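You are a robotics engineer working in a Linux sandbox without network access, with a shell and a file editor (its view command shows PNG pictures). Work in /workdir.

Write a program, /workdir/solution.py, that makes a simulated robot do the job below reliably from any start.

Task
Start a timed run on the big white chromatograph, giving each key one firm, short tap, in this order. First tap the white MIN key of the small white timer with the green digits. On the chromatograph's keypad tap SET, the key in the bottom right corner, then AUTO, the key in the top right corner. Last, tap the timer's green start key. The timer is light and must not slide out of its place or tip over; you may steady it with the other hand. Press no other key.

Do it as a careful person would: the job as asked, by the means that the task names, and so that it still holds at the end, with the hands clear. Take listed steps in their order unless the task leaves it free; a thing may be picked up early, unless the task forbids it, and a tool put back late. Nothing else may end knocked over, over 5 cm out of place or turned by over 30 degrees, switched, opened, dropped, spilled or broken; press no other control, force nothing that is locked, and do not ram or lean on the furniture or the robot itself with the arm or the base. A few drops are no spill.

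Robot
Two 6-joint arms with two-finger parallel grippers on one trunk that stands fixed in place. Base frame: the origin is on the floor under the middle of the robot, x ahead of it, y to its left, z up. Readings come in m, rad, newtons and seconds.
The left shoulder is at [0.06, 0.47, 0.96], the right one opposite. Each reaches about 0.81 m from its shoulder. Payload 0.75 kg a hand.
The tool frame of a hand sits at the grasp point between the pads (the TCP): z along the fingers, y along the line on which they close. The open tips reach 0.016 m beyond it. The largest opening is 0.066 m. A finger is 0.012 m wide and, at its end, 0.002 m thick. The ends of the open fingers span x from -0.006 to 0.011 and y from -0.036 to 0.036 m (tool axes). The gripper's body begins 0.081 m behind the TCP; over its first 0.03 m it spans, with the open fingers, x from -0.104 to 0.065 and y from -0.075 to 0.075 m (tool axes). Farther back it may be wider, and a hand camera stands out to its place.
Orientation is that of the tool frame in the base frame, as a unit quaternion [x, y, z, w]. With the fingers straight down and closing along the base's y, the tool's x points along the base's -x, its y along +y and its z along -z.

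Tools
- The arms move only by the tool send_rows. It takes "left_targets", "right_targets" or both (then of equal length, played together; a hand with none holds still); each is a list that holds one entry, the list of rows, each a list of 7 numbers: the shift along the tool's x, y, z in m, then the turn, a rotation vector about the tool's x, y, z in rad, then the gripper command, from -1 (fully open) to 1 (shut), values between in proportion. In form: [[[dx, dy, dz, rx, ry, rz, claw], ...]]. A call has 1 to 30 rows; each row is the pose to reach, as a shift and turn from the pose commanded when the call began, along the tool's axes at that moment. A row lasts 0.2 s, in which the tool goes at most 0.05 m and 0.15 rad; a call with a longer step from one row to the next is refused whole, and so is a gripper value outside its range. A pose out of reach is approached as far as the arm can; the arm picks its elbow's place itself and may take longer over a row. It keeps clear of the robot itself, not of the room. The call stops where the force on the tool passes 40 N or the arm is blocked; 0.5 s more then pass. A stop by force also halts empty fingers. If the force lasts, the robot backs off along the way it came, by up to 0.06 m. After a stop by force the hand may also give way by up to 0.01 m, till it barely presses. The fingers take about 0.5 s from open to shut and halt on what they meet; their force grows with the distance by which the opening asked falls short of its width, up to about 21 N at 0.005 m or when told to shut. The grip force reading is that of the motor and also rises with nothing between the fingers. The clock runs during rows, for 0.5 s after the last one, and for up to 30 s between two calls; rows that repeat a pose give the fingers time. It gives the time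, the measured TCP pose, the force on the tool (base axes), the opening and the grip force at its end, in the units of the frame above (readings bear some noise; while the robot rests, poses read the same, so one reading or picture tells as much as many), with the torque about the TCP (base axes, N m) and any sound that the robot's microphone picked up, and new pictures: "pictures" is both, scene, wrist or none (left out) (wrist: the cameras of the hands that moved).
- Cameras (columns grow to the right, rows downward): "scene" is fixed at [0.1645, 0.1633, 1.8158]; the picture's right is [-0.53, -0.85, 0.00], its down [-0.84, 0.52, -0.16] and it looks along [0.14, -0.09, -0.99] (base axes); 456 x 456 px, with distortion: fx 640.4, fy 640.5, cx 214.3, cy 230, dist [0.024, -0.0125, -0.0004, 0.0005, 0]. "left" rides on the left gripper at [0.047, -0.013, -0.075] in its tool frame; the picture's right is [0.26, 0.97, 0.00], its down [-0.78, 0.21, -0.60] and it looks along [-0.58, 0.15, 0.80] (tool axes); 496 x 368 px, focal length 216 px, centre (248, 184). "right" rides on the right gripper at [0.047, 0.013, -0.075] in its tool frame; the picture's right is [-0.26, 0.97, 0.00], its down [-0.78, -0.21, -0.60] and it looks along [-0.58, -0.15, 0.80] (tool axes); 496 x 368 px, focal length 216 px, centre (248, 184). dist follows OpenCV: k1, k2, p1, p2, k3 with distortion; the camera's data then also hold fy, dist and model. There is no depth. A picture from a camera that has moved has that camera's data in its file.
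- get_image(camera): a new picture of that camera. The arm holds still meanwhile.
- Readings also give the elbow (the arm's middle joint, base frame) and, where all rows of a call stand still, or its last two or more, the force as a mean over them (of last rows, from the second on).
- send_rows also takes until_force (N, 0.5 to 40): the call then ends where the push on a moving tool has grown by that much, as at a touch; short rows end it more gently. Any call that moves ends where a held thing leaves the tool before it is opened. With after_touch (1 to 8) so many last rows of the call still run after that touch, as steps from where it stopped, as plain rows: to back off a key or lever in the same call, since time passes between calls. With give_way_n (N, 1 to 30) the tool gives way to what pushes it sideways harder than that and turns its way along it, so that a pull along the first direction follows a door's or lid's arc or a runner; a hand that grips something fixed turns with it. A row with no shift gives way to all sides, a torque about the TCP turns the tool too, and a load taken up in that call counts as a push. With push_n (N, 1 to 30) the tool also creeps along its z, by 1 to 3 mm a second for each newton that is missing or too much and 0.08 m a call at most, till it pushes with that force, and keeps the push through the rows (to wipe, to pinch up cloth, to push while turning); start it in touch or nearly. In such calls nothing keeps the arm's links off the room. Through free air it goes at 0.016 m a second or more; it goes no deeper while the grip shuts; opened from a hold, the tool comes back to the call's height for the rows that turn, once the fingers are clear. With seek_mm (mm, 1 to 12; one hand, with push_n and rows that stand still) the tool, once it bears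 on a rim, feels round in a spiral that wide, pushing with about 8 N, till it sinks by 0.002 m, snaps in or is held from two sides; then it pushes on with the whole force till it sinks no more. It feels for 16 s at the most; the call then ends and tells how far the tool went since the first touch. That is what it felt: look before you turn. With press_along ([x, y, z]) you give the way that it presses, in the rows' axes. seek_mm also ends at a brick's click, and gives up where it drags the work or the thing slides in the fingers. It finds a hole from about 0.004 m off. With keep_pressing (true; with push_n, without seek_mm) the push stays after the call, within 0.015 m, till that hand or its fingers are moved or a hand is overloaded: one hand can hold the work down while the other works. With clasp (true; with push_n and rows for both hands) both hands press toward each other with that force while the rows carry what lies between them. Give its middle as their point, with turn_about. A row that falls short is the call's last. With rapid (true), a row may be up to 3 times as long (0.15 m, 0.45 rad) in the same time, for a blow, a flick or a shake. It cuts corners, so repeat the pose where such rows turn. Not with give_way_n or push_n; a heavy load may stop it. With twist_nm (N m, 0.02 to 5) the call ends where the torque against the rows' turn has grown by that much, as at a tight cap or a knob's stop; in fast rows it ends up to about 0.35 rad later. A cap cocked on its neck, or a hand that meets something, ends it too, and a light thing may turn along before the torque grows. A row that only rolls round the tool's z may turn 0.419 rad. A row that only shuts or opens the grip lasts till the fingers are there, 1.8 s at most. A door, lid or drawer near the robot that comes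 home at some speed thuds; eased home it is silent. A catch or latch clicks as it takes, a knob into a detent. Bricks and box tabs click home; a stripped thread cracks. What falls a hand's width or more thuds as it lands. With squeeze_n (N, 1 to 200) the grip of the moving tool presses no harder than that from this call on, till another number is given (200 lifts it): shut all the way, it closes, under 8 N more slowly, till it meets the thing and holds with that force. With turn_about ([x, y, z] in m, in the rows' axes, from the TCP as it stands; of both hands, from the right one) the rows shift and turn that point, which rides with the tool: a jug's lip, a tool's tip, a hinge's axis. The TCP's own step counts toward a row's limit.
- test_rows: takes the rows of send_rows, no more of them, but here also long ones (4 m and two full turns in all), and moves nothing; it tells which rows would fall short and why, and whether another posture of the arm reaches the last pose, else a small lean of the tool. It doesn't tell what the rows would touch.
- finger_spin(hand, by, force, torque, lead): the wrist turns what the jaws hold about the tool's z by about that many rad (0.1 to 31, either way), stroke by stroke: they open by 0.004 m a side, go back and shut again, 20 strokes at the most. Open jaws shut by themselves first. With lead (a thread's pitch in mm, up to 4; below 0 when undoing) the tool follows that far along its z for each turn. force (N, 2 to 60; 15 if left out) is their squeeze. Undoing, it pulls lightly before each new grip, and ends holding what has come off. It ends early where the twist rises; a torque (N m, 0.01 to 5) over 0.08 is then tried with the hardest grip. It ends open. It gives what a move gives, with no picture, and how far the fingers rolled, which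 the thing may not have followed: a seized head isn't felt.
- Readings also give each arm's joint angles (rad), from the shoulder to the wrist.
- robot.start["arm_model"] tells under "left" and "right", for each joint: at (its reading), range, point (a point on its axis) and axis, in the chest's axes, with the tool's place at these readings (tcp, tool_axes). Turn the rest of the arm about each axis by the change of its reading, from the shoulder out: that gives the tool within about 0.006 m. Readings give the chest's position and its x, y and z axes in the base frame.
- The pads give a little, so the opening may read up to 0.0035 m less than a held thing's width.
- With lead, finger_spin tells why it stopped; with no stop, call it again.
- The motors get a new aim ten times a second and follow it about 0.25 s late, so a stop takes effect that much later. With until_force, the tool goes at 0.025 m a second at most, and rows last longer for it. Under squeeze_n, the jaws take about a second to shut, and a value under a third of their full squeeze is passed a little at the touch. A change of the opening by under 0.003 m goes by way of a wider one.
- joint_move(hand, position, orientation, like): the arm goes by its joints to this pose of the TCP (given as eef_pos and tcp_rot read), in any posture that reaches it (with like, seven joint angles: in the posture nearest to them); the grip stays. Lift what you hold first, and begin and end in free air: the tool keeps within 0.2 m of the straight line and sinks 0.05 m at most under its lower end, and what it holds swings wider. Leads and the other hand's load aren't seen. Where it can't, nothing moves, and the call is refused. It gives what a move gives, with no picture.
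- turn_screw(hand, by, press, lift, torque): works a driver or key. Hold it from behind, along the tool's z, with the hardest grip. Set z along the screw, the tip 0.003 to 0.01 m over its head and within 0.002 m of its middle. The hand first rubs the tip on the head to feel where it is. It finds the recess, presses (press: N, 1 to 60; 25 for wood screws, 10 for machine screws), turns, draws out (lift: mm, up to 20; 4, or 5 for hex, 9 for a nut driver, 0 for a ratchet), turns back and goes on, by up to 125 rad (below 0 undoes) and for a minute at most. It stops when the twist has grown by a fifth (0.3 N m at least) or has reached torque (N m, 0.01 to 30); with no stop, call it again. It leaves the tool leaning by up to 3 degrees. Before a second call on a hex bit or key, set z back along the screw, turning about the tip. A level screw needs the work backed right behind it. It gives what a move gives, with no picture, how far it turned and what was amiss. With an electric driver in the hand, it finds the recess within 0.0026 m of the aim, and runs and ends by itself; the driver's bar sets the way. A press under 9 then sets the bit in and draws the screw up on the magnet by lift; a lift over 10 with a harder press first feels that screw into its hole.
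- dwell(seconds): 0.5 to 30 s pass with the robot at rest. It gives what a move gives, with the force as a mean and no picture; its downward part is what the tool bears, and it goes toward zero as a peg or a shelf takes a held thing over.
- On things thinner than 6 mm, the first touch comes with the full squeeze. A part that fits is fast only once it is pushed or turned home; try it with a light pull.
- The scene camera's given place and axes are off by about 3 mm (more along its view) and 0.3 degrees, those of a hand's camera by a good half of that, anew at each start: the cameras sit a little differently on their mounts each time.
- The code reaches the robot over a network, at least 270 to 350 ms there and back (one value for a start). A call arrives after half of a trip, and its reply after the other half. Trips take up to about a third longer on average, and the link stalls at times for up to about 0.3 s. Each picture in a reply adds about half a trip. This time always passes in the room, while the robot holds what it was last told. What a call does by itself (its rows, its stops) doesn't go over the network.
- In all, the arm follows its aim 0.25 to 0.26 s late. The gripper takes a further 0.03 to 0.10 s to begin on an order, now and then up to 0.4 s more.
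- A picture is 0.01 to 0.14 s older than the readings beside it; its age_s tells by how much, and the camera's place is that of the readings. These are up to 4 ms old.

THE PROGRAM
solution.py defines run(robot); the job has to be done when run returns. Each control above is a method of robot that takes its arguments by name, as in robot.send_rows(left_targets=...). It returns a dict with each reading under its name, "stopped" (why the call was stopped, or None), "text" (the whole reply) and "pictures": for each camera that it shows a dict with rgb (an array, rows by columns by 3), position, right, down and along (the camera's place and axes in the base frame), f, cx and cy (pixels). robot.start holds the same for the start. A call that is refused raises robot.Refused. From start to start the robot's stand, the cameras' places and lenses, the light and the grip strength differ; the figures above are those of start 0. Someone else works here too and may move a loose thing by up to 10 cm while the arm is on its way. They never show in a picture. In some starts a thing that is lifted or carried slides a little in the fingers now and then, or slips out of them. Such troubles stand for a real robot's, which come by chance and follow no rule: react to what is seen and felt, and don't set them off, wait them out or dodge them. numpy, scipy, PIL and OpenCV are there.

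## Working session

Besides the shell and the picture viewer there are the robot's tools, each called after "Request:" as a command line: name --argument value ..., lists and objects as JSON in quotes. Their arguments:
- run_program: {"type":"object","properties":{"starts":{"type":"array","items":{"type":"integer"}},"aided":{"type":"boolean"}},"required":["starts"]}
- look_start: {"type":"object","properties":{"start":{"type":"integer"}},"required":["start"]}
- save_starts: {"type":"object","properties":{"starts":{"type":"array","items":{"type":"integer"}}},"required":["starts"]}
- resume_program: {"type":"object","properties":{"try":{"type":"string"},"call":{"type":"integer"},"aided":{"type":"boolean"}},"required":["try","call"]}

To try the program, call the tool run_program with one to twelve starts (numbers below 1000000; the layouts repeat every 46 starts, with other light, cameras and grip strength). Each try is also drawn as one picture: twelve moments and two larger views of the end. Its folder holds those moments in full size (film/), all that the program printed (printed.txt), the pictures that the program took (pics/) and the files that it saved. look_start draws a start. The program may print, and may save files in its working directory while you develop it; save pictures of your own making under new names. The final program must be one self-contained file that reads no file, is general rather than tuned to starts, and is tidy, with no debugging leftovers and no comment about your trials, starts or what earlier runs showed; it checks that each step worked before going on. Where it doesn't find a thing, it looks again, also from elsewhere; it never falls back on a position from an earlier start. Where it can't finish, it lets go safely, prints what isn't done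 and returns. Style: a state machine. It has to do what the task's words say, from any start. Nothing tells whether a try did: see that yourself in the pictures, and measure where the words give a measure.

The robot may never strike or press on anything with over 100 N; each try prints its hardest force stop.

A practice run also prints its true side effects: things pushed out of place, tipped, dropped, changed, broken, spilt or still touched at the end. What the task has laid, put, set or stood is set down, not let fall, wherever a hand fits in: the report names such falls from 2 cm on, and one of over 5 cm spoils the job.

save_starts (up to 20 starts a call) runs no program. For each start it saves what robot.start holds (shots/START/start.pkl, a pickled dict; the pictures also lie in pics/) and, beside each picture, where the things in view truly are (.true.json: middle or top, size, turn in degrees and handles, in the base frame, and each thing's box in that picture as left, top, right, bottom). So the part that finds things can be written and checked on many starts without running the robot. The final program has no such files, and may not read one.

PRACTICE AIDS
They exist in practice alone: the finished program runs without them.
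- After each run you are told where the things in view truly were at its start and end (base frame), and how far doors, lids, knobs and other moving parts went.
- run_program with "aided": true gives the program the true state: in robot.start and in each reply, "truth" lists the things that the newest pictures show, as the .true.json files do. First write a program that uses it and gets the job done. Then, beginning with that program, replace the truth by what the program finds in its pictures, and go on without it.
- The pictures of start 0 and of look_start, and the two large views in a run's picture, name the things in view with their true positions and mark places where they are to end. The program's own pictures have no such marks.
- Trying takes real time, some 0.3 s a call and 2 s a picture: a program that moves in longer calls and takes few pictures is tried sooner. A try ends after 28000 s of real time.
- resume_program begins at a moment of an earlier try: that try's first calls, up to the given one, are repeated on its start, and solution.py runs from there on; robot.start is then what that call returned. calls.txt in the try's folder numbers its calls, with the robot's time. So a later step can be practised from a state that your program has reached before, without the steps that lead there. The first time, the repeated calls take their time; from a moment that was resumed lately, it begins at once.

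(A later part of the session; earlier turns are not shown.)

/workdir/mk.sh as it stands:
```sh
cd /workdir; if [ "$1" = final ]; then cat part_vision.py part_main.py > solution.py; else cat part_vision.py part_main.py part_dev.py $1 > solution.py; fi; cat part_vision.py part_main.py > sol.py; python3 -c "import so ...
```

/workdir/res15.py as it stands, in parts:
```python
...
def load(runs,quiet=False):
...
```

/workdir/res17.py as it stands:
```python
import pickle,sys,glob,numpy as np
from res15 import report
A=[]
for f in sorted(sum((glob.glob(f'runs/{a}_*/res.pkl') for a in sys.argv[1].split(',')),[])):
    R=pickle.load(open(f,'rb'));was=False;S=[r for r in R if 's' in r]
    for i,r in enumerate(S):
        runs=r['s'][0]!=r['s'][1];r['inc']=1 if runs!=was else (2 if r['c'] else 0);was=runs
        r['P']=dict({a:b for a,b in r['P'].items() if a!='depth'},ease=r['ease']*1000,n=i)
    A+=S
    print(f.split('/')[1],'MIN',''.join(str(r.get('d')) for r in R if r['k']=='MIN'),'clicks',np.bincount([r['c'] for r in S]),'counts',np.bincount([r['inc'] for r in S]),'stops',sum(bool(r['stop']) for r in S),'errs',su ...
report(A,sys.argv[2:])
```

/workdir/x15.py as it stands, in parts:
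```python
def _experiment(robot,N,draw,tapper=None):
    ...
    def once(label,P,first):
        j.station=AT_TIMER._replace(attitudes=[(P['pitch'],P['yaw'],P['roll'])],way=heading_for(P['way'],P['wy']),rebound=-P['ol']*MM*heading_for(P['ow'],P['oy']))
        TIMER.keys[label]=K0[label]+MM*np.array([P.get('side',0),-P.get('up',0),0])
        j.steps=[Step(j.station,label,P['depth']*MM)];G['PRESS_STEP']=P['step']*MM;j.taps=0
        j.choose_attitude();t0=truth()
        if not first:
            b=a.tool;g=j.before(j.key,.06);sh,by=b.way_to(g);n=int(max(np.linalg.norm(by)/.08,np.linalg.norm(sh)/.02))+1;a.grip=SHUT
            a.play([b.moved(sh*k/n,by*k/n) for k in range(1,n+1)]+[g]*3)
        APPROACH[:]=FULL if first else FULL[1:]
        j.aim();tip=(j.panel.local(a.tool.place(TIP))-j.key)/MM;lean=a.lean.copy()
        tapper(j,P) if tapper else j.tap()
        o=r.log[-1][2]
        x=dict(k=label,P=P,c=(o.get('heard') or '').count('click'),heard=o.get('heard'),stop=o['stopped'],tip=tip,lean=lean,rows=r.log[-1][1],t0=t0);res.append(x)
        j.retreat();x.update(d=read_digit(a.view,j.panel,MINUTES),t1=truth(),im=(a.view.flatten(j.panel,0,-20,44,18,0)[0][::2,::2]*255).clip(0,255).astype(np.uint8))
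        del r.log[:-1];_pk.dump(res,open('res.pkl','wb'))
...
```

Request:
run_program --starts '[101,102,103,105,304,111]' --aided true

```text
start 101: the program ran to its end; ended at 1044 s after 549 calls; force stops 0; side effects: none; picture: runs/045_start101/film.png
truly, at the start (base frame, m): timer min key middle [0.501, 0.0, 0.738], slid to -0.0 (shut 0.0, open 0.002); set key on the white chromatograph middle [0.432, 0.188, 0.837], slid to -0.0 (shut 0.0, open 0.002); auto key on the white chromatograph middle [0.432, 0.188, 1.017], slid to -0.0 (shut 0.0, open 0.002); timer start key middle [0.501, -0.03, 0.738], slid to -0.0 (shut 0.0, open 0.002); start key on the white chromatograph middle [0.432, 0.28, 1.017], slid to -0.0 (shut 0.0, open 0.002); stop key on the white chromatograph middle [0.432, 0.234, 1.017], slid to -0.0 (shut 0.0, open 0.002); wash vial middle [0.505, 0.2, 1.223], turned -91.0 degrees; heat key on the white chromatograph middle [0.432, 0.28, 0.981], slid to -0.0 (shut 0.0, open 0.002); cool key on the white chromatograph middle [0.432, 0.234, 0.981], slid to -0.0 (shut 0.0, open 0.002); sampler carousel middle [0.54, 0.235, 1.214], turned to 0.0 degrees (shut 0.0, open 360.0); disc tray middle [0.502, -0.573, 1.04], slid to 0.0 (shut 0.0, open 0.145); ignite key on the white chromatograph middle [0.432, 0.188, 0.981], slid to -0.0 (shut 0.0, open 0.002); seven key on the white chromatograph middle [0.432, 0.28, 0.945], slid to -0.0 (shut 0.0, open 0.002); eight key on the white chromatograph middle [0.432, 0.234, 0.945], slid to -0.0 (shut 0.0, open 0.002); nine key on the white chromatograph middle [0.432, 0.188, 0.945], slid to -0.0 (shut 0.0, open 0.002); wash vial middle [0.575, 0.2, 1.223], turned -104.0 degrees
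truly, at the end (base frame, m): timer min key middle [0.507, 0.003, 0.738], slid to -0.0 (shut 0.0, open 0.002); set key on the white chromatograph middle [0.432, 0.188, 0.837], slid to -0.0 (shut 0.0, open 0.002); auto key on the white chromatograph middle [0.432, 0.188, 1.017], slid to -0.0 (shut 0.0, open 0.002); timer start key middle [0.506, -0.027, 0.738], slid to -0.0 (shut 0.0, open 0.002); timer clear key middle [0.506, -0.057, 0.738], slid to -0.0 (shut 0.0, open 0.002); bench timer middle [0.53, -0.027, 0.737], turned -91.0 degrees; space key on the keyboard middle [0.602, -0.06, 0.728], slid to -0.0 (shut 0.0, open 0.003); left fn key on the keyboard middle [0.604, 0.05, 0.728], slid to -0.0 (shut 0.0, open 0.003); v key on the keyboard middle [0.623, -0.025, 0.728], slid to -0.0 (shut 0.0, open 0.003); c key on the keyboard middle [0.624, -0.005, 0.728], slid to -0.0 (shut 0.0, open 0.003); b key on the keyboard middle [0.623, -0.046, 0.728], slid to -0.0 (shut 0.0, open 0.003); x key on the keyboard middle [0.624, 0.016, 0.728], slid to -0.0 (shut 0.0, open 0.003); n key on the keyboard middle [0.622, -0.066, 0.728], slid to -0.0 (shut 0.0, open 0.003); left ctrl key on the keyboard middle [0.605, 0.078, 0.728], slid to -0.0 (shut 0.0, open 0.003); z key on the keyboard middle [0.624, 0.036, 0.728], slid to -0.0 (shut 0.0, open 0.003); m key on the keyboard middle [0.622, -0.087, 0.728], slid to -0.0 (shut 0.0, open 0.003)
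truly, parts that move: timer min key slides from 0 (shut) to 2 (open) mm: -0 at the start, -0 to -0 on the way, -0 at the end; set key on the white chromatograph slides from 0 (shut) to 2 (open) mm: -0 at the start, -0 to -0 on the way, -0 at the end; auto key on the white chromatograph slides from 0 (shut) to 2 (open) mm: -0 at the start, -0 to -0 on the way, -0 at the end; timer start key slides from 0 (shut) to 2 (open) mm: -0 at the start, -0 to -0 on the way, -0 at the end; start key on the white chromatograph slides from 0 (shut) to 2 (open) mm: -0 at the start, -0 to -0 on the way, -0 at the end; stop key on the white chromatograph slides from 0 (shut) to 2 (open) mm: -0 at the start, -0 to -0 on the way, -0 at the end; heat key on the white chromatograph slides from 0 (shut) to 2 (open) mm: -0 at the start, -0 to -0 on the way, -0 at the end; cool key on the white chromatograph slides from 0 (shut) to 2 (open) mm: -0 at the start, -0 to -0 on the way, -0 at the end

start 102: the program ran to its end; ended at 1040 s after 540 calls; force stops 0; side effects: none; picture: runs/045_start102/film.png
truly, at the start (base frame, m): timer min key middle [0.551, -0.05, 0.738], slid to -0.0 (shut 0.0, open 0.002); set key on the white chromatograph middle [0.482, 0.138, 0.837], slid to -0.0 (shut 0.0, open 0.002); auto key on the white chromatograph middle [0.482, 0.138, 1.017], slid to -0.0 (shut 0.0, open 0.002); timer start key middle [0.551, -0.08, 0.738], slid to -0.0 (shut 0.0, open 0.002); stop key on the white chromatograph middle [0.482, 0.184, 1.017], slid to -0.0 (shut 0.0, open 0.002); start key on the white chromatograph middle [0.482, 0.23, 1.017], slid to -0.0 (shut 0.0, open 0.002); cool key on the white chromatograph middle [0.482, 0.184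, 0.981], slid to -0.0 (shut 0.0, open 0.002); ignite key on the white chromatograph middle [0.482, 0.138, 0.981], slid to -0.0 (shut 0.0, open 0.002); heat key on the white chromatograph middle [0.482, 0.23, 0.981], slid to -0.0 (shut 0.0, open 0.002); eight key on the white chromatograph middle [0.482, 0.184, 0.945], slid to -0.0 (shut 0.0, open 0.002); nine key on the white chromatograph middle [0.482, 0.138, 0.945], slid to -0.0 (shut 0.0, open 0.002); seven key on the white chromatograph middle [0.482, 0.23, 0.945], slid to -0.0 (shut 0.0, open 0.002); wash vial middle [0.555, 0.15, 1.223], turned -91.0 degrees; five key on the white chromatograph middle [0.482, 0.184, 0.909], slid to -0.0 (shut 0.0, open 0.002); six key on the white chromatograph middle [0.482, 0.138, 0.909], slid to -0.0 (shut 0.0, open 0.002); four key on the white chromatograph middle [0.482, 0.23, 0.909], slid to -0.0 (shut 0.0, open 0.002)
truly, at the end (base frame, m): timer min key middle [0.557, -0.046, 0.738], slid to -0.0 (shut 0.0, open 0.002); set key on the white chromatograph middle [0.482, 0.138, 0.837], slid to -0.0 (shut 0.0, open 0.002); auto key on the white chromatograph middle [0.482, 0.138, 1.017], slid to -0.0 (shut 0.0, open 0.002); timer start key middle [0.557, -0.076, 0.738], slid to -0.0 (shut 0.0, open 0.002); timer clear key middle [0.556, -0.106, 0.738], slid to -0.0 (shut 0.0, open 0.002); bench timer middle [0.581, -0.077, 0.737], turned -91.0 degrees; space key on the keyboard middle [0.652, -0.11, 0.728], slid to -0.0 (shut 0.0, open 0.003); left alt key on the keyboard middle [0.654, -0.026, 0.728], slid to -0.0 (shut 0.0, open 0.003); left fn key on the keyboard middle [0.655, 0.0, 0.728], slid to -0.0 (shut 0.0, open 0.003); v key on the keyboard middle [0.674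, -0.075, 0.728], slid to -0.0 (shut 0.0, open 0.003); c key on the keyboard middle [0.674, -0.054, 0.728], slid to -0.0 (shut 0.0, open 0.003); b key on the keyboard middle [0.673, -0.095, 0.728], slid to -0.0 (shut 0.0, open 0.003); x key on the keyboard middle [0.675, -0.034, 0.728], slid to -0.0 (shut 0.0, open 0.003); n key on the keyboard middle [0.673, -0.116, 0.728], slid to -0.0 (shut 0.0, open 0.003); stop key on the white chromatograph middle [0.482, 0.184, 1.017], slid to -0.0 (shut 0.0, open 0.002); left ctrl key on the keyboard middle [0.655, 0.028, 0.728], slid to -0.0 (shut 0.0, open 0.003)
truly, parts that move: timer min key slides from 0 (shut) to 2 (open) mm: -0 at the start, -0 to -0 on the way, -0 at the end; set key on the white chromatograph slides from 0 (shut) to 2 (open) mm: -0 at the start, -0 to -0 on the way, -0 at the end; auto key on the white chromatograph slides from 0 (shut) to 2 (open) mm: -0 at the start, -0 to -0 on the way, -0 at the end; timer start key slides from 0 (shut) to 2 (open) mm: -0 at the start, -0 to -0 on the way, -0 at the end; stop key on the white chromatograph slides from 0 (shut) to 2 (open) mm: -0 at the start, -0 to -0 on the way, -0 at the end; start key on the white chromatograph slides from 0 (shut) to 2 (open) mm: -0 at the start, -0 to -0 on the way, -0 at the end; cool key on the white chromatograph slides from 0 (shut) to 2 (open) mm: -0 at the start, -0 to -0 on the way, -0 at the end; ignite key on the white chromatograph slides from 0 (shut) to 2 (open) mm: -0 at the start, -0 to -0 on the way, -0 at the end

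start 103: the program ran to its end; ended at 1008 s after 541 calls; force stops 1, the hardest at 40 N; side effects: none; picture: runs/045_start103/film.png
truly, at the start (base frame, m): timer min key middle [0.501, -0.05, 0.738], slid to -0.0 (shut 0.0, open 0.002); set key on the white chromatograph middle [0.432, 0.138, 0.837], slid to -0.0 (shut 0.0, open 0.002); auto key on the white chromatograph middle [0.432, 0.138, 1.017], slid to -0.0 (shut 0.0, open 0.002); timer start key middle [0.501, -0.08, 0.738], slid to -0.0 (shut 0.0, open 0.002); stop key on the white chromatograph middle [0.432, 0.184, 1.017], slid to -0.0 (shut 0.0, open 0.002); start key on the white chromatograph middle [0.432, 0.23, 1.017], slid to -0.0 (shut 0.0, open 0.002); cool key on the white chromatograph middle [0.432, 0.184, 0.981], slid to -0.0 (shut 0.0, open 0.002); ignite key on the white chromatograph middle [0.432, 0.138, 0.981], slid to -0.0 (shut 0.0, open 0.002); heat key on the white chromatograph middle [0.432, 0.23, 0.981], slid to -0.0 (shut 0.0, open 0.002); eight key on the white chromatograph middle [0.432, 0.184, 0.945], slid to -0.0 (shut 0.0, open 0.002); nine key on the white chromatograph middle [0.432, 0.138, 0.945], slid to -0.0 (shut 0.0, open 0.002); wash vial middle [0.505, 0.15, 1.223], turned -91.0 degrees; seven key on the white chromatograph middle [0.432, 0.23, 0.945], slid to -0.0 (shut 0.0, open 0.002); five key on the white chromatograph middle [0.432, 0.184, 0.909], slid to -0.0 (shut 0.0, open 0.002); six key on the white chromatograph middle [0.432, 0.138, 0.909], slid to -0.0 (shut 0.0, open 0.002); sampler carousel middle [0.54, 0.185, 1.214], turned to 0.0 degrees (shut 0.0, open 360.0)
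truly, at the end (base frame, m): timer min key middle [0.506, -0.049, 0.738], slid to -0.0 (shut 0.0, open 0.002); set key on the white chromatograph middle [0.432, 0.138, 0.837], slid to -0.0 (shut 0.0, open 0.002); auto key on the white chromatograph middle [0.432, 0.138, 1.017], slid to -0.0 (shut 0.0, open 0.002); timer start key middle [0.506, -0.079, 0.738], slid to -0.0 (shut 0.0, open 0.002); timer clear key middle [0.505, -0.109, 0.738], slid to -0.0 (shut 0.0, open 0.002); bench timer middle [0.53, -0.079, 0.737], turned -91.0 degrees; stop key on the white chromatograph middle [0.432, 0.184, 1.017], slid to -0.0 (shut 0.0, open 0.002); start key on the white chromatograph middle [0.432, 0.23, 1.017], slid to -0.0 (shut 0.0, open 0.002); left alt key on the keyboard middle [0.603, -0.026, 0.728], slid to -0.0 (shut 0.0, open 0.003); space key on the keyboard middle [0.601, -0.111, 0.728], slid to -0.0 (shut 0.0, open 0.003); left fn key on the keyboard middle [0.604, 0.0, 0.728], slid to -0.0 (shut 0.0, open 0.003); cool key on the white chromatograph middle [0.432, 0.184, 0.981], slid to -0.0 (shut 0.0, open 0.002); ignite key on the white chromatograph middle [0.432, 0.138, 0.981], slid to -0.0 (shut 0.0, open 0.002); v key on the keyboard middle [0.623, -0.075, 0.728], slid to -0.0 (shut 0.0, open 0.003); c key on the keyboard middle [0.623, -0.055, 0.728], slid to -0.0 (shut 0.0, open 0.003); b key on the keyboard middle [0.622, -0.096, 0.728], slid to -0.0 (shut 0.0, open 0.003)
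truly, parts that move: timer min key slides from 0 (shut) to 2 (open) mm: -0 at the start, -0 to 0.7 on the way, -0 at the end; set key on the white chromatograph slides from 0 (shut) to 2 (open) mm: -0 at the start, -0 to -0 on the way, -0 at the end; auto key on the white chromatograph slides from 0 (shut) to 2 (open) mm: -0 at the start, -0 to -0 on the way, -0 at the end; timer start key slides from 0 (shut) to 2 (open) mm: -0 at the start, -0 to -0 on the way, -0 at the end; stop key on the white chromatograph slides from 0 (shut) to 2 (open) mm: -0 at the start, -0 to -0 on the way, -0 at the end; start key on the white chromatograph slides from 0 (shut) to 2 (open) mm: -0 at the start, -0 to -0 on the way, -0 at the end; cool key on the white chromatograph slides from 0 (shut) to 2 (open) mm: -0 at the start, -0 to -0 on the way, -0 at the end; ignite key on the white chromatograph slides from 0 (shut) to 2 (open) mm: -0 at the start, -0 to -0 on the way, -0 at the end

start 105: the program ran to its end; ended at 1012 s after 547 calls; force stops 1, the hardest at 40 N; side effects: none; picture: runs/045_start105/film.png
truly, at the start (base frame, m): timer min key middle [0.551, -0.05, 0.738], slid to -0.0 (shut 0.0, open 0.002); set key on the white chromatograph middle [0.482, 0.138, 0.837], slid to -0.0 (shut 0.0, open 0.002); auto key on the white chromatograph middle [0.482, 0.138, 1.017], slid to -0.0 (shut 0.0, open 0.002); timer start key middle [0.551, -0.08, 0.738], slid to -0.0 (shut 0.0, open 0.002); stop key on the white chromatograph middle [0.482, 0.184, 1.017], slid to -0.0 (shut 0.0, open 0.002); start key on the white chromatograph middle [0.482, 0.23, 1.017], slid to -0.0 (shut 0.0, open 0.002); cool key on the white chromatograph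 middle [0.482, 0.184, 0.981], slid to -0.0 (shut 0.0, open 0.002); heat key on the white chromatograph middle [0.482, 0.23, 0.981], slid to -0.0 (shut 0.0, open 0.002); ignite key on the white chromatograph middle [0.482, 0.138, 0.981], slid to -0.0 (shut 0.0, open 0.002); eight key on the white chromatograph middle [0.482, 0.184, 0.945], slid to -0.0 (shut 0.0, open 0.002); seven key on the white chromatograph middle [0.482, 0.23, 0.945], slid to -0.0 (shut 0.0, open 0.002); nine key on the white chromatograph middle [0.482, 0.138, 0.945], slid to -0.0 (shut 0.0, open 0.002); wash vial middle [0.555, 0.15, 1.223], turned -91.0 degrees; five key on the white chromatograph middle [0.482, 0.184, 0.909], slid to -0.0 (shut 0.0, open 0.002); four key on the white chromatograph middle [0.482, 0.23, 0.909], slid to -0.0 (shut 0.0, open 0.002); six key on the white chromatograph middle [0.482, 0.138, 0.909], slid to -0.0 (shut 0.0, open 0.002)
truly, at the end (base frame, m): timer min key middle [0.557, -0.048, 0.738], slid to -0.0 (shut 0.0, open 0.002); set key on the white chromatograph middle [0.482, 0.138, 0.837], slid to -0.0 (shut 0.0, open 0.002); auto key on the white chromatograph middle [0.482, 0.138, 1.017], slid to -0.0 (shut 0.0, open 0.002); timer start key middle [0.556, -0.078, 0.738], slid to -0.0 (shut 0.0, open 0.002); timer clear key middle [0.555, -0.108, 0.738], slid to -0.0 (shut 0.0, open 0.002); bench timer middle [0.58, -0.078, 0.737], turned -91.0 degrees; space key on the keyboard middle [0.652, -0.111, 0.728], slid to -0.0 (shut 0.0, open 0.003); left alt key on the keyboard middle [0.653, -0.026, 0.728], slid to -0.0 (shut 0.0, open 0.003); left fn key on the keyboard middle [0.654, -0.001, 0.728], slid to -0.0 (shut 0.0, open 0.003); v key on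 the keyboard middle [0.673, -0.075, 0.728], slid to -0.0 (shut 0.0, open 0.003); c key on the keyboard middle [0.673, -0.055, 0.728], slid to -0.0 (shut 0.0, open 0.003); b key on the keyboard middle [0.672, -0.096, 0.728], slid to -0.0 (shut 0.0, open 0.003); x key on the keyboard middle [0.674, -0.034, 0.728], slid to -0.0 (shut 0.0, open 0.003); n key on the keyboard middle [0.672, -0.116, 0.728], slid to -0.0 (shut 0.0, open 0.003); z key on the keyboard middle [0.674, -0.014, 0.728], slid to -0.0 (shut 0.0, open 0.003); m key on the keyboard middle [0.672, -0.137, 0.728], slid to -0.0 (shut 0.0, open 0.003)
truly, parts that move: timer min key slides from 0 (shut) to 2 (open) mm: -0 at the start, -0 to 1.1 on the way, -0 at the end; set key on the white chromatograph slides from 0 (shut) to 2 (open) mm: -0 at the start, -0 to -0 on the way, -0 at the end; auto key on the white chromatograph slides from 0 (shut) to 2 (open) mm: -0 at the start, -0 to -0 on the way, -0 at the end; timer start key slides from 0 (shut) to 2 (open) mm: -0 at the start, -0 to -0 on the way, -0 at the end; stop key on the white chromatograph slides from 0 (shut) to 2 (open) mm: -0 at the start, -0 to -0 on the way, -0 at the end; start key on the white chromatograph slides from 0 (shut) to 2 (open) mm: -0 at the start, -0 to -0 on the way, -0 at the end; cool key on the white chromatograph slides from 0 (shut) to 2 (open) mm: -0 at the start, -0 to -0 on the way, -0 at the end; heat key on the white chromatograph slides from 0 (shut) to 2 (open) mm: -0 at the start, -0 to -0 on the way, -0 at the end

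start 304: the program ran to its end; ended at 1030 s after 540 calls; force stops 0; side effects: none; picture: runs/045_start304/film.png
truly, at the start (base frame, m): timer min key middle [0.501, -0.05, 0.738], slid to -0.0 (shut 0.0, open 0.002); set key on the white chromatograph middle [0.432, 0.138, 0.837], slid to -0.0 (shut 0.0, open 0.002); auto key on the white chromatograph middle [0.432, 0.138, 1.017], slid to -0.0 (shut 0.0, open 0.002); timer start key middle [0.501, -0.08, 0.738], slid to -0.0 (shut 0.0, open 0.002); stop key on the white chromatograph middle [0.432, 0.184, 1.017], slid to -0.0 (shut 0.0, open 0.002); start key on the white chromatograph middle [0.432, 0.23, 1.017], slid to -0.0 (shut 0.0, open 0.002); cool key on the white chromatograph middle [0.432, 0.184, 0.981], slid to -0.0 (shut 0.0, open 0.002); ignite key on the white chromatograph middle [0.432, 0.138, 0.981], slid to -0.0 (shut 0.0, open 0.002); heat key on the white chromatograph middle [0.432, 0.23, 0.981], slid to -0.0 (shut 0.0, open 0.002); eight key on the white chromatograph middle [0.432, 0.184, 0.945], slid to -0.0 (shut 0.0, open 0.002); nine key on the white chromatograph middle [0.432, 0.138, 0.945], slid to -0.0 (shut 0.0, open 0.002); seven key on the white chromatograph middle [0.432, 0.23, 0.945], slid to -0.0 (shut 0.0, open 0.002); wash vial middle [0.505, 0.15, 1.223], turned -91.0 degrees; five key on the white chromatograph middle [0.432, 0.184, 0.909], slid to -0.0 (shut 0.0, open 0.002); six key on the white chromatograph middle [0.432, 0.138, 0.909], slid to -0.0 (shut 0.0, open 0.002); sampler carousel middle [0.54, 0.185, 1.214], turned to 0.0 degrees (shut 0.0, open 360.0)
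truly, at the end (base frame, m): timer min key middle [0.505, -0.048, 0.738], slid to -0.0 (shut 0.0, open 0.002); set key on the white chromatograph middle [0.432, 0.138, 0.837], slid to -0.0 (shut 0.0, open 0.002); auto key on the white chromatograph middle [0.432, 0.138, 1.017], slid to -0.0 (shut 0.0, open 0.002); timer start key middle [0.504, -0.078, 0.738], slid to -0.0 (shut 0.0, open 0.002); timer clear key middle [0.503, -0.108, 0.738], slid to -0.0 (shut 0.0, open 0.002); bench timer middle [0.528, -0.079, 0.737], turned -92.0 degrees; stop key on the white chromatograph middle [0.432, 0.184, 1.017], slid to -0.0 (shut 0.0, open 0.002); start key on the white chromatograph middle [0.432, 0.23, 1.017], slid to -0.0 (shut 0.0, open 0.002); space key on the keyboard middle [0.601, -0.111, 0.728], slid to -0.0 (shut 0.0, open 0.003); left alt key on the keyboard middle [0.602, -0.026, 0.728], slid to -0.0 (shut 0.0, open 0.003); left fn key on the keyboard middle [0.603, -0.001, 0.728], slid to -0.0 (shut 0.0, open 0.003); cool key on the white chromatograph middle [0.432, 0.184, 0.981], slid to -0.0 (shut 0.0, open 0.002); v key on the keyboard middle [0.622, -0.075, 0.728], slid to -0.0 (shut 0.0, open 0.003); c key on the keyboard middle [0.622, -0.055, 0.728], slid to -0.0 (shut 0.0, open 0.003); b key on the keyboard middle [0.622, -0.096, 0.728], slid to -0.0 (shut 0.0, open 0.003); ignite key on the white chromatograph middle [0.432, 0.138, 0.981], slid to -0.0 (shut 0.0, open 0.002)
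truly, parts that move: timer min key slides from 0 (shut) to 2 (open) mm: -0 at the start, -0 to -0 on the way, -0 at the end; set key on the white chromatograph slides from 0 (shut) to 2 (open) mm: -0 at the start, -0 to -0 on the way, -0 at the end; auto key on the white chromatograph slides from 0 (shut) to 2 (open) mm: -0 at the start, -0 to -0 on the way, -0 at the end; timer start key slides from 0 (shut) to 2 (open) mm: -0 at the start, -0 to -0 on the way, -0 at the end; stop key on the white chromatograph slides from 0 (shut) to 2 (open) mm: -0 at the start, -0 to -0 on the way, -0 at the end; start key on the white chromatograph slides from 0 (shut) to 2 (open) mm: -0 at the start, -0 to -0 on the way, -0 at the end; cool key on the white chromatograph slides from 0 (shut) to 2 (open) mm: -0 at the start, -0 to -0 on the way, -0 at the end; ignite key on the white chromatograph slides from 0 (shut) to 2 (open) mm: -0 at the start, -0 to -0 on the way, -0 at the end

start 111: the program ran to its end; ended at 1044 s after 546 calls; force stops 1, the hardest at 40 N; side effects: none; picture: runs/045_start111/film.png
truly, at the start (base frame, m): timer min key middle [0.551, -0.05, 0.738], slid to -0.0 (shut 0.0, open 0.002); set key on the white chromatograph middle [0.482, 0.138, 0.837], slid to -0.0 (shut 0.0, open 0.002); auto key on the white chromatograph middle [0.482, 0.138, 1.017], slid to -0.0 (shut 0.0, open 0.002); timer start key middle [0.551, -0.08, 0.738], slid to -0.0 (shut 0.0, open 0.002); stop key on the white chromatograph middle [0.482, 0.184, 1.017], slid to -0.0 (shut 0.0, open 0.002); start key on the white chromatograph middle [0.482, 0.23, 1.017], slid to -0.0 (shut 0.0, open 0.002); cool key on the white chromatograph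 middle [0.482, 0.184, 0.981], slid to -0.0 (shut 0.0, open 0.002); ignite key on the white chromatograph middle [0.482, 0.138, 0.981], slid to -0.0 (shut 0.0, open 0.002); heat key on the white chromatograph middle [0.482, 0.23, 0.981], slid to -0.0 (shut 0.0, open 0.002); eight key on the white chromatograph middle [0.482, 0.184, 0.945], slid to -0.0 (shut 0.0, open 0.002); nine key on the white chromatograph middle [0.482, 0.138, 0.945], slid to -0.0 (shut 0.0, open 0.002); seven key on the white chromatograph middle [0.482, 0.23, 0.945], slid to -0.0 (shut 0.0, open 0.002); wash vial middle [0.555, 0.15, 1.223], turned -91.0 degrees; five key on the white chromatograph middle [0.482, 0.184, 0.909], slid to -0.0 (shut 0.0, open 0.002); six key on the white chromatograph middle [0.482, 0.138, 0.909], slid to -0.0 (shut 0.0, open 0.002); four key on the white chromatograph middle [0.482, 0.23, 0.909], slid to -0.0 (shut 0.0, open 0.002)
truly, at the end (base frame, m): timer min key middle [0.556, -0.049, 0.738], slid to -0.0 (shut 0.0, open 0.002); set key on the white chromatograph middle [0.482, 0.138, 0.837], slid to -0.0 (shut 0.0, open 0.002); auto key on the white chromatograph middle [0.482, 0.138, 1.017], slid to -0.0 (shut 0.0, open 0.002); timer start key middle [0.556, -0.079, 0.738], slid to -0.0 (shut 0.0, open 0.002); timer clear key middle [0.555, -0.109, 0.738], slid to -0.0 (shut 0.0, open 0.002); bench timer middle [0.58, -0.079, 0.737], turned -91.0 degrees; space key on the keyboard middle [0.651, -0.111, 0.728], slid to -0.0 (shut 0.0, open 0.003); left alt key on the keyboard middle [0.653, -0.026, 0.728], slid to -0.0 (shut 0.0, open 0.003); left fn key on the keyboard middle [0.654, -0.001, 0.728], slid to -0.0 (shut 0.0, open 0.003); v key on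 the keyboard middle [0.673, -0.075, 0.728], slid to -0.0 (shut 0.0, open 0.003); b key on the keyboard middle [0.672, -0.096, 0.728], slid to -0.0 (shut 0.0, open 0.003); c key on the keyboard middle [0.673, -0.055, 0.728], slid to -0.0 (shut 0.0, open 0.003); n key on the keyboard middle [0.672, -0.116, 0.728], slid to -0.0 (shut 0.0, open 0.003); x key on the keyboard middle [0.673, -0.034, 0.728], slid to -0.0 (shut 0.0, open 0.003); stop key on the white chromatograph middle [0.482, 0.184, 1.017], slid to -0.0 (shut 0.0, open 0.002); m key on the keyboard middle [0.671, -0.137, 0.728], slid to -0.0 (shut 0.0, open 0.003)
truly, parts that move: timer min key slides from 0 (shut) to 2 (open) mm: -0 at the start, -0 to 0.1 on the way, -0 at the end; set key on the white chromatograph slides from 0 (shut) to 2 (open) mm: -0 at the start, -0 to -0 on the way, -0 at the end; auto key on the white chromatograph slides from 0 (shut) to 2 (open) mm: -0 at the start, -0 to -0 on the way, -0 at the end; timer start key slides from 0 (shut) to 2 (open) mm: -0 at the start, -0 to -0 on the way, -0 at the end; stop key on the white chromatograph slides from 0 (shut) to 2 (open) mm: -0 at the start, -0 to -0 on the way, -0 at the end; start key on the white chromatograph slides from 0 (shut) to 2 (open) mm: -0 at the start, -0 to -0 on the way, -0 at the end; cool key on the white chromatograph slides from 0 (shut) to 2 (open) mm: -0 at the start, -0 to -0 on the way, -0 at the end; ignite key on the white chromatograph slides from 0 (shut) to 2 (open) mm: -0 at the start, -0 to -0 on the way, -0 at the end
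```

```bash
cd /workdir; sh mk.sh final; python3 res17.py 045 yaw pitch dd ease way
```

```text
045_start101 MIN 23456789012345 clicks [ 4 66  8] counts [ 0 78] stops 0 errs 0
045_start102 MIN 12345678901234 clicks [ 6 69  3] counts [ 0 78] stops 0 errs 0
045_start103 MIN 12345678901245 clicks [18 53  7] counts [ 5 73] stops 0 errs 0
045_start105 MIN 12456789012345 clicks [26 50  2] counts [12 66] stops 0 errs 0
045_start111 MIN 12345789012345 clicks [14 56  4] counts [ 5 69] stops 0 errs 4
045_start304 MIN 13456790123456 clicks [25 51  2] counts [10 68] stops 0 errs 0
noclick 93/464 0:-1.70 pitch:-0.12 yaw:+0.12 roll:-0.17 way:+0.03 wy:-0.15 dd:-1.00 step:+0.11 ease:+0.35 n:+0.08 se 0.14
2click 26/464 0:-3.23 pitch:-0.86 yaw:+0.39 roll:+0.32 way:-0.23 wy:+0.46 dd:+0.29 step:+0.16 ease:+0.56 n:+0.04 se 0.21
stop 0/464 []
miss 32/464 0:-2.87 pitch:-0.23 yaw:+0.40 roll:+0.01 way:+0.20 wy:-0.03 dd:-0.67 step:+0.05 ease:+0.47 n:+0.03 se 0.20
2count 0/464 []
  pitch 47.6: z13 c9 s0 m1 d0 | 49.0: z20 c10 s0 m7 d0 | 50.3: z21 c1 s0 m11 d0 | 51.7: z21 c2 s0 m11 d0 | 53.2: z18 c4 s0 m2 d0
  yaw 5.6: z18 c4 s0 m4 d0 | 8.7: z17 c8 s0 m4 d0 | 11.9: z19 c4 s0 m9 d0 | 15.4: z26 c4 s0 m10 d0 | 18.6: z13 c6 s0 m5 d0
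  way 56.6: z16 c8 s0 m5 d0 | 57.5: z22 c3 s0 m5 d0 | 58.4: z18 c6 s0 m6 d0 | 59.5: z18 c6 s0 m8 d0 | 60.5: z19 c3 s0 m8 d0
  dd -2.0: z42 c3 s0 m17 d0 | -1.7: z21 c5 s0 m4 d0 | -1.4: z20 c5 s0 m6 d0 | -1.0: z5 c7 s0 m3 d0 | -0.7: z5 c6 s0 m2 d0
  ease 81.2: z21 c4 s0 m7 d0 | 95.4: z9 c9 s0 m3 d0 | 98.2: z17 c4 s0 m4 d0 | 101.3: z20 c3 s0 m10 d0 | 108.2: z26 c6 s0 m8 d0
[((0, 0, 0), 32), ((0, 1, 0), 61), ((1, 1, 0), 345), ((2, 1, 0), 26)]
```

```bash
cd /workdir; python3 - <<'EOF'
import pickle,glob,numpy as np
np.set_printoptions(precision=2,suppress=True,linewidth=200)
for f in sorted(glob.glob('runs/045_*/res.pkl')):
    R=pickle.load(open(f,'rb'));d0=0
    for i,r in enumerate([r for r in R if r['k']=='MIN']):
        inc=(r['d']-d0)%10;d0=r['d']
        if inc!=1 or r['stop'] or r['c']!=1: print(f[5:17],i,inc,r['c'],bool(r['stop']),' '.join('%s %.1f'%x for x in r['P'].items()),r['tip'],'%.3f'%r['ease'])
    for r in R:
        if 'e' in r: print(r['e'][-60:].strip(),round(r['P']['yaw']),round(r['P']['pitch']))
    print([r['q'] for r in R if r['k']=='MIN'][0],[r['q'] for r in R if r['k']=='START'][0])
EOF
```

```text
045_start101 0 2 2 False pitch 48.2 yaw 19.7 roll -1.5 way 56.4 wy -11.6 dd -1.4 depth 11.5 step 15.1 [ -1.65  -4.9  -11.67] 0.088
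045_start101 2 1 2 False pitch 53.2 yaw 15.8 roll -6.8 way 60.1 wy -9.3 dd -1.3 depth 11.5 step 15.1 [ -1.31  -5.92 -10.58] 0.089
045_start101 3 1 2 False pitch 53.8 yaw 5.8 roll -6.2 way 59.5 wy -10.4 dd -0.8 depth 11.4 step 13.7 [ -1.58  -6.31 -11.08] 0.076
045_start101 5 1 2 False pitch 52.7 yaw 16.7 roll -1.9 way 59.7 wy -10.2 dd -0.7 depth 11.9 step 14.6 [ -0.78  -3.86 -11.17] 0.090
[ 0.96  0.95  1.2  -0.74  0.52  1.1 ] [ 0.93  0.92  1.22 -0.62  0.6   1.  ]
045_start102 0 1 2 False pitch 47.3 yaw 5.4 roll -2.1 way 58.0 wy -10.1 dd -2.0 depth 11.1 step 15.8 [ -1.71  -4.12 -11.98] 0.089
045_start102 2 1 2 False pitch 53.8 yaw 19.3 roll -6.7 way 58.0 wy -13.8 dd -1.9 depth 10.5 step 14.3 [ -1.55  -4.33 -12.36] 0.095
045_start102 5 1 2 False pitch 53.8 yaw 18.3 roll -3.0 way 59.3 wy -8.8 dd -2.0 depth 10.3 step 13.8 [  0.05  -4.83 -12.01] 0.092
[ 0.86  1.01  1.07 -0.73  0.72  1.23] [ 0.83  0.98  1.11 -0.67  0.75  1.18]
045_start103 0 1 2 False pitch 47.5 yaw 16.8 roll -1.7 way 56.5 wy -13.0 dd -2.0 depth 11.1 step 15.8 [ -3.57  -7.11 -11.86] 0.087
045_start103 3 1 2 False pitch 50.4 yaw 6.0 roll -1.8 way 56.1 wy -12.1 dd -0.8 depth 11.9 step 14.9 [ -3.39  -4.79 -11.24] 0.105
045_start103 6 1 2 False pitch 51.2 yaw 10.5 roll -1.8 way 60.0 wy -9.0 dd -1.7 depth 11.5 step 16.0 [  0.03  -5.24 -10.45] 0.104
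045_start103 12 2 2 True pitch 49.4 yaw 13.9 roll -4.5 way 57.0 wy -11.7 dd -0.5 depth 11.5 step 13.3 [  0.59  -4.25 -12.62] 0.100
045_start103 13 1 2 False pitch 51.5 yaw 19.1 roll -2.6 way 59.6 wy -9.7 dd -1.2 depth 10.8 step 13.3 [  1.13  -4.87 -12.27] 0.099
[ 0.89  0.85  1.42 -0.92  0.46  1.29] [ 0.85  0.81  1.52 -0.98  0.42  1.31]
045_start105 0 1 2 False pitch 48.8 yaw 8.0 roll -4.2 way 56.4 wy -11.1 dd -0.7 depth 12.2 step 15.3 [ -2.76  -4.6  -11.29] 0.094
045_start105 2 2 2 False pitch 48.5 yaw 11.4 roll -1.0 way 58.9 wy -11.3 dd -1.6 depth 10.8 step 14.2 [ -1.09  -3.56 -13.48] 0.095
045_start105 3 1 2 False pitch 47.3 yaw 6.0 roll -2.9 way 56.1 wy -12.2 dd -1.3 depth 11.6 step 15.2 [ -3.91  -2.02 -12.19] 0.093
045_start105 4 1 2 False pitch 53.5 yaw 12.9 roll -1.4 way 58.3 wy -13.1 dd -1.1 depth 11.0 step 13.4 [  0.29  -2.6  -10.81] 0.095
045_start105 10 1 2 True pitch 52.0 yaw 5.8 roll -2.3 way 58.8 wy -10.3 dd -1.2 depth 12.0 step 15.9 [ -3.41  -4.15 -10.84] 0.087
[ 0.82  0.98  1.14 -0.65  0.64  1.2 ] [ 0.73  0.88  1.35 -0.54  0.42  0.9 ]
045_start111 0 1 2 False pitch 47.7 yaw 18.9 roll -2.0 way 57.4 wy -12.5 dd -2.0 depth 10.0 step 13.2 [ -2.61  -3.5  -11.91] 0.088
045_start111 5 2 4 True pitch 49.1 yaw 6.6 roll -1.1 way 58.5 wy -9.3 dd -0.9 depth 11.6 step 14.5 [ -1.2   -3.78 -11.34] 0.093
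045_start111 12 1 2 False pitch 49.8 yaw 13.3 roll -2.2 way 56.4 wy -8.9 dd -2.1 depth 10.9 step 15.6 [ -1.71  -3.88 -12.83] 0.092
<run_path>.Trouble: the timer is not where it was last seen 19 51
<run_path>.Trouble: the timer is not where it was last seen 20 54
<run_path>.Trouble: the timer is not where it was last seen 19 54
<run_path>.Trouble: the timer is not where it was last seen 19 53
[ 0.8   0.92  1.26 -0.6   0.43  1.  ] [ 0.8   0.95  1.17 -0.58  0.68  1.13]
045_start304 0 1 2 False pitch 53.3 yaw 16.5 roll -4.0 way 60.7 wy -8.9 dd -1.8 depth 11.0 step 15.2 [ -0.87  -4.43 -12.32] 0.109
045_start304 1 2 2 False pitch 50.3 yaw 10.8 roll -1.3 way 60.0 wy -9.5 dd -1.3 depth 11.7 step 15.5 [ -2.03  -5.85 -12.01] 0.105
045_start304 3 1 2 False pitch 49.5 yaw 7.0 roll -2.0 way 58.3 wy -9.4 dd -1.8 depth 10.6 step 14.0 [ -2.31  -4.15 -11.93] 0.105
045_start304 6 2 2 False pitch 48.0 yaw 14.3 roll -2.3 way 58.3 wy -12.9 dd -0.9 depth 11.5 step 14.1 [ -0.54  -2.64 -10.98] 0.095
045_start304 11 1 2 False pitch 51.1 yaw 8.5 roll -2.5 way 58.2 wy -10.2 dd -1.4 depth 11.0 step 14.1 [ -1.38  -3.62 -12.92] 0.107
045_start304 12 1 2 False pitch 50.2 yaw 4.6 roll -4.8 way 56.8 wy -8.8 dd -1.4 depth 10.6 step 13.3 [ -2.22  -3.29 -13.64] 0.106
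[ 0.85  0.85  1.36 -0.55  0.53  1.01] [ 0.83  0.81  1.46 -0.67  0.5   1.17]
```

```bash
cd /workdir; python3 - <<'EOF'
import pickle,glob,numpy as np
from res15 import load
np.set_printoptions(precision=1,suppress=True,linewidth=200)
for run in('040','041','042','043'):
    A=load([run],True)
    for f in sorted({r['run'] for r in A}):
        B=[r for r in A if r['run']==f]
        print(f[5:17],''.join(str(r['c']) if r['inc']==1 else 'm' if r['inc']==0 else 'D' for r in B))
        if run=='043': print('   ',np.array([(r['t1']-r['t0'])[0,0]*1000 for r in B[:30]]))
EOF
for d in runs/024_* runs/037_*; do grep -h -o "click[a-z, ]*" $d/calls.txt | tr '\n' '|'; done | head -c 600; head -c 700 runs/037_start301/calls.txt
```

```text
040_start101 111D2122132111211212111211121321211112221111Dm2212mm2Dm1211211211Dm1mm21mm3m122mmm22m12mmm212213mmmm12m
040_start102 212214211211111112111112212111121121121121222mmm111mm3222mm1m11mD1m2mm1mmDmmmm
040_start111 11211111112121111222231111112112122111212232m12122m1211mmm2m23m1211mm122221mD1m2212m120D201212m1112223D2122m21m121m21m1002122mm22mm3m1D
040_start112 3122212121122111D2112112122m1142111241112122111111111112221211121121111122221112222121231212221122222121111D1222222323112111213121221222D223211m11212222112212D1211D11213121130223223D21122m2212211322221221221221211D1D1322212122421222222123221232112211221222122m221222212321223211D211121322122111D11211
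040_start304 1311221111D1212m22D111211211112111211m111111111111211121221112122211122211111112121211121112111211111222D1211121222D111D11211211D11111212210122m211113222111222m12112111122122212202211212212111322211D11223112D221212212121D221111210121m2222122112222212111022122211121111322211D1131112m11211111111121112
040_start308 21D111112422111211121121212132212221121121121221122211111111112111112221111121113111111111211123122211212321112211213112221132221111D22222221121211121122111111121111211112211112222111D111111D1112112m22112112222222212132112112111211211112211211121111112111312122D31221211mD211121112D122221211111111111
041_start112 21111111111111111121111122112111111111D21212111D111211111111221121111211111111121111121112D1111111221111111111
041_start302 111211211111111D111111111111111111211112111111113111112211D111111111111112111111111112121D2111121211211111D2D2
041_start303 21D1111211111111111211121221111111111211211111111211111112111111111111111111D112121D11112211121111212122121
041_start304 221D2111211112111312111111121111111111111111212111111121D11211111111111111122111211212111111123111D1112111D111
041_start305 111112111112111111110211111111122222211111121111111211D122111211D11111111D111111122111121121111111111112221111
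041_start308 21111111111112111111112111112111111112111121111112121112111212112121211122221211111211D1212111212212112211121
042_start101 1121211411121212211211D111111112111111111112112412131D22111121112111111D211212111mm111mmmmm1
042_start112 131111111111211111111111D121211111111D111211111111111D11211112D12111113211221111111121111211
042_start302 11111111111211211211111211121111211111111111111321111131111111111112111111111112113111111111
042_start304 D11111111111111111111111111111111121D1121112111111111D11111122111111111111111121111111111111
042_start305 1122211111111D1122111131321131121112111112121111111111111D2111111111122112111111111D111411D1
042_start308 D211111112211111111211221111111111111121211212111111111111D211111111111112111111123111111112
043_start101 2111111222211111111111121111111122111121112111121D1111112111112121111112211111112D1111111121
    [0. 0. 0. 1. 0. 0. 1. 0. 1. 1. 0. 0. 0. 0. 0. 1. 0. 0. 0. 0. 0. 0. 0. 0. 0. 0. 0. 0. 0. 1.]
043_start102 1111111111111111211141111111111111112112111111112D111111111111111111111111111111111111111111
    [0. 1. 0. 0. 1. 1. 0. 0. 1. 0. 0. 0. 0. 0. 0. 0. 0. 0. 1. 0. 1. 0. 0. 0. 0. 0. 0. 0. 0. 0.]
043_start103 11101111111121111111111111211111111111112111111111111111111211111111111121111111112111211111
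    [0. 0. 0. 0. 1. 0. 1. 0. 0. 0. 0. 1. 0. 0. 1. 0. 0. 0. 0. 0. 0. 0. 0. 0. 0. 0. 1. 0. 0. 0.]
043_start104 122111211111111111221111121111111D11111111112D1111211111110111112111111111012211111121111121
    [0. 0. 1. 0. 0. 1. 0. 0. 0. 0. 0. 0. 1. 0. 0. 0. 0. 0. 0. 0. 0. 0. 0. 1. 0. 0. 0. 0. 0. 0.]
043_start105 011111211111011211111m12111211111m1111111111101m1111m11221111211D11m1m1111211211111111112113
    [ 0.  0.  1.  0.  1.  0.  2.  0.  0.  0.  1. -1.  0.  1.  0.  0.  0.  0.  0.  0.  0.  0.  0.  0.  0.  0.  0.  0.  0.  0.]
043_start106 11121111111111111111111111111121111111111011111111111111111D11111111111211111121111111111111
    [0. 1. 0. 0. 0. 0. 0. 1. 0. 0. 0. 1. 0. 0. 0. 1. 0. 0. 0. 0. 0. 0. 0. 0. 0. 0. 0. 0. 0. 0.]
1 4.3 s send_rows
2 6.9 s send_rows
3 9.2 s send_rows
4 11.8 s send_rows
5 13.7 s send_rows
6 15.3 s send_rows
7 17.2 s send_rows
8 19.2 s send_rows
9 22.1 s send_rows
10 27.4 s send_rows
11 31.6 s send_rows
12 33.6 s send_rows
13 35.5 s send_rows
14 37.3 s send_rows
15 39.9 s send_rows
16 42.3 s send_rows
17 44.6 s send_rows
18 46.4 s send_rows
19 48.3 s send_rows
20 50.2 s send_rows
21 52.2 s send_rows
22 55.1 s send_rows
23 57.6 s send_rows
24 60.2 s send_rows
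25 62.0 s send_rows
26 63.6 s send_rows
27 65.2 s send_rows
28 67.2 s send_rows
29 68.9 s send_rows
30 71.7 s send_rows
```

```bash
cd /workdir; cat x15a.py x15b.py | grep -v '^$' | cut -c1-300; for r in 040 041; do python3 res15.py $r up side | grep -v start | cut -c1-260 | head -7; done; for r in 016 017 018 019 020 021 022 023 030 031 032 033 034 038 039; do echo -n "$r: "; for f in runs/${r}_*/notes.txt; do [ -f $f ] && grep -m1 'TAP MIN' $f | grep -o click | wc -l | tr '\n' ' '; done; echo -n ' | '; done; python3 - <<'EOF'
import pickle,glob
print()
for f in sorted(glob.glob('runs/03[56]_*/res.pkl')):
    R=pickle.load(open(f,'rb'));print(f[5:17],''.join(str(r['c']) for r in R if r['k']=='MIN')[:30],''.join(str(r['c']) for r in R if r['k']=='SET')[:10])
EOF
```

```text
def run(robot):
    def draw(rng):
        U=rng.uniform
        return dict(pitch=U(45,55),yaw=U(10,25),roll=U(-12,2),way=U(56,74),wy=U(-25,8),depth=U(9,12),step=U(4,10),ow=U(55,78),oy=U(-35,-3),ol=U(50,85),up=U(-2,2.5))
    _experiment(robot,300,draw)
def run(robot):
    def draw(rng):
        U=rng.uniform;way=U(38,60);nd=U(7,9)
        return dict(pitch=U(46,53),yaw=U(14,22),roll=U(-8,0),way=way,wy=U(-20,4),depth=nd/np.cos((way-37)*DEG),step=6.5,ow=way+U(-4,14),oy=U(-32,-12),ol=U(58,68),up=U(-.5,2.5),side=U(-3,7))
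    _experiment(robot,110,draw)
noclick 81/1216 0:-2.86 pitch:-0.10 yaw:-0.31 roll:-0.19 way:-0.10 wy:-0.02 depth:-0.02 step:+0.49 ow:-0.11 oy:-0.03 ol:+0.12 up:-0.03 n:-0.34 se 0.12
2click 515/1216 0:-0.35 pitch:-0.16 yaw:-0.02 roll:+0.02 way:+0.69 wy:+0.18 depth:+0.03 step:-0.08 ow:+0.06 oy:-0.07 ol:-0.13 up:+0.06 n:+0.19 se 0.06
stop 68/1216 0:-3.17 pitch:+0.15 yaw:+0.20 roll:+0.26 way:-0.10 wy:+0.10 depth:+0.31 step:-0.32 ow:+0.23 oy:+0.51 ol:+0.40 up:-0.01 n:-0.05 se 0.13
miss 74/1216 0:-3.00 pitch:-0.02 yaw:-0.39 roll:-0.22 way:-0.12 wy:+0.15 depth:+0.05 step:+0.40 ow:-0.10 oy:-0.01 ol:+0.06 up:+0.06 n:-0.45 se 0.12
2count 37/1216 0:-3.72 pitch:+0.17 yaw:-0.23 roll:-0.16 way:+0.23 wy:+0.29 depth:-0.21 step:-0.01 ow:+0.35 oy:-0.15 ol:+0.04 up:-0.28 n:+0.15 se 0.17
  up -1.5: z13 c104 s14 m11 d12 | -0.6: z19 c98 s14 m15 d6 | 0.3: z15 c110 s17 m13 d8 | 1.2: z18 c92 s10 m19 d4 | 2.1: z17 c113 s13 m17 d7
[((0, 0, 0), 71), ((0, 1, 0), 9), ((0, 2, 0), 1), ((1, 0, 0), 2), ((1, 1, 0), 586), ((1, 1, 1), 18), ((1, 2, 0), 12), ((1, 2, 1), 1), ((1, 3, 0), 1), ((2, 0, 0), 1), ((2, 1, 0), 419), ((2, 1, 1), 26), ((2, 2, 0), 17), ((2, 2, 1), 1), ((3, 1, 0), 28), ((3, 1, 1
noclick 1/656 [[46.6, 17.3, -2.8, 42.4, -7.7, 8.0, 49.7, -14.8, 66.8, 1.2, 6.0, 20.0]]
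2click 134/656 0:-1.43 pitch:+0.05 yaw:-0.13 roll:+0.17 way:-0.12 wy:+0.09 depth:-0.04 ow:-0.12 oy:-0.11 ol:-0.10 up:-0.16 side:+0.09 n:+0.28 se 0.10
stop 8/656 0:-8.54 pitch:+1.04 yaw:-1.05 roll:+0.61 way:+0.13 wy:+1.48 depth:+2.12 ow:-0.80 oy:+1.04 ol:-0.98 up:-0.16 side:+0.69 n:-0.62 se 0.48
miss 0/656 []
2count 19/656 0:-3.85 pitch:-0.30 yaw:+0.06 roll:+0.05 way:-0.03 wy:+0.34 depth:-0.11 ow:+0.10 oy:-0.49 ol:-0.27 up:-0.17 side:+0.13 n:+0.36 se 0.24
  up -0.2: z0 c30 s2 m0 d6 | 0.4: z0 c28 s2 m0 d3 | 1.1: z1 c32 s1 m0 d5 | 1.6: z0 c26 s3 m0 d1 | 2.2: z0 c19 s0 m0 d4
  side -1.9: z0 c23 s0 m0 d3 | 0.1: z0 c26 s2 m0 d3 | 2.1: z0 c29 s2 m0 d5 | 4.2: z0 c26 s1 m0 d2 | 6.1: z1 c31 s3 m0 d6
016:  | 017:  | 018:  | 019:  | 020: 1 1 1  | 021: 1 1 2 1 1 1  | 022: 0 0 0 0  | 023: 1 1 1 2  | 030:  | 031:  | 032: 2 2  | 033: 0 0 0  | 034: 0 0  | 038:  | 039:  | 
035_start101 212121111122112212311112221212 1111111111
035_start105 121211210102221212110102221112 1211111101
035_start106 212222222212210112111122111211 1111211112
035_start107 111022202122211211011101232122 1211111111
035_start108 212222122212212111211212122101 1111111111
035_start109 112012212021221110211111201211 1111211111
036_start101 112222111122211121111212122211 1111111111
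036_start102 122211211121111111111211222221 1111131111
036_start103 112101122121111120122111111211 1111111111
036_start110 121121111021111111112111112011 1111111111
036_start111 112111222100010022101120202220 1111114111
036_start112 122211121110111111201122111112 1111111111
```

```bash
cd /workdir; sed -i "s/way=heading_for(P\['way'\],P\['wy'\]),rebound/way=heading_for(P['way'],P['wy']),stroke=P['step']*MM,rebound/" x15.py; grep -c stroke x15.py; cat > x15e.py <<'EOF'

def run(robot):
    def draw(rng):
        U=rng.uniform;way=U(55,62);dd=U(-2.7,-1.1);depth=12.77+dd
        return dict(pitch=U(47,52),yaw=U(10,24),roll=U(-10,0),way=way,wy=U(-18,-8),depth=depth,step=15,ow=63,oy=-21,ol=62,up=U(-.7,2.5))
    _experiment(robot,92,draw)
EOF
sh mk.sh "x15.py x15e.py"
```

```text
1
```

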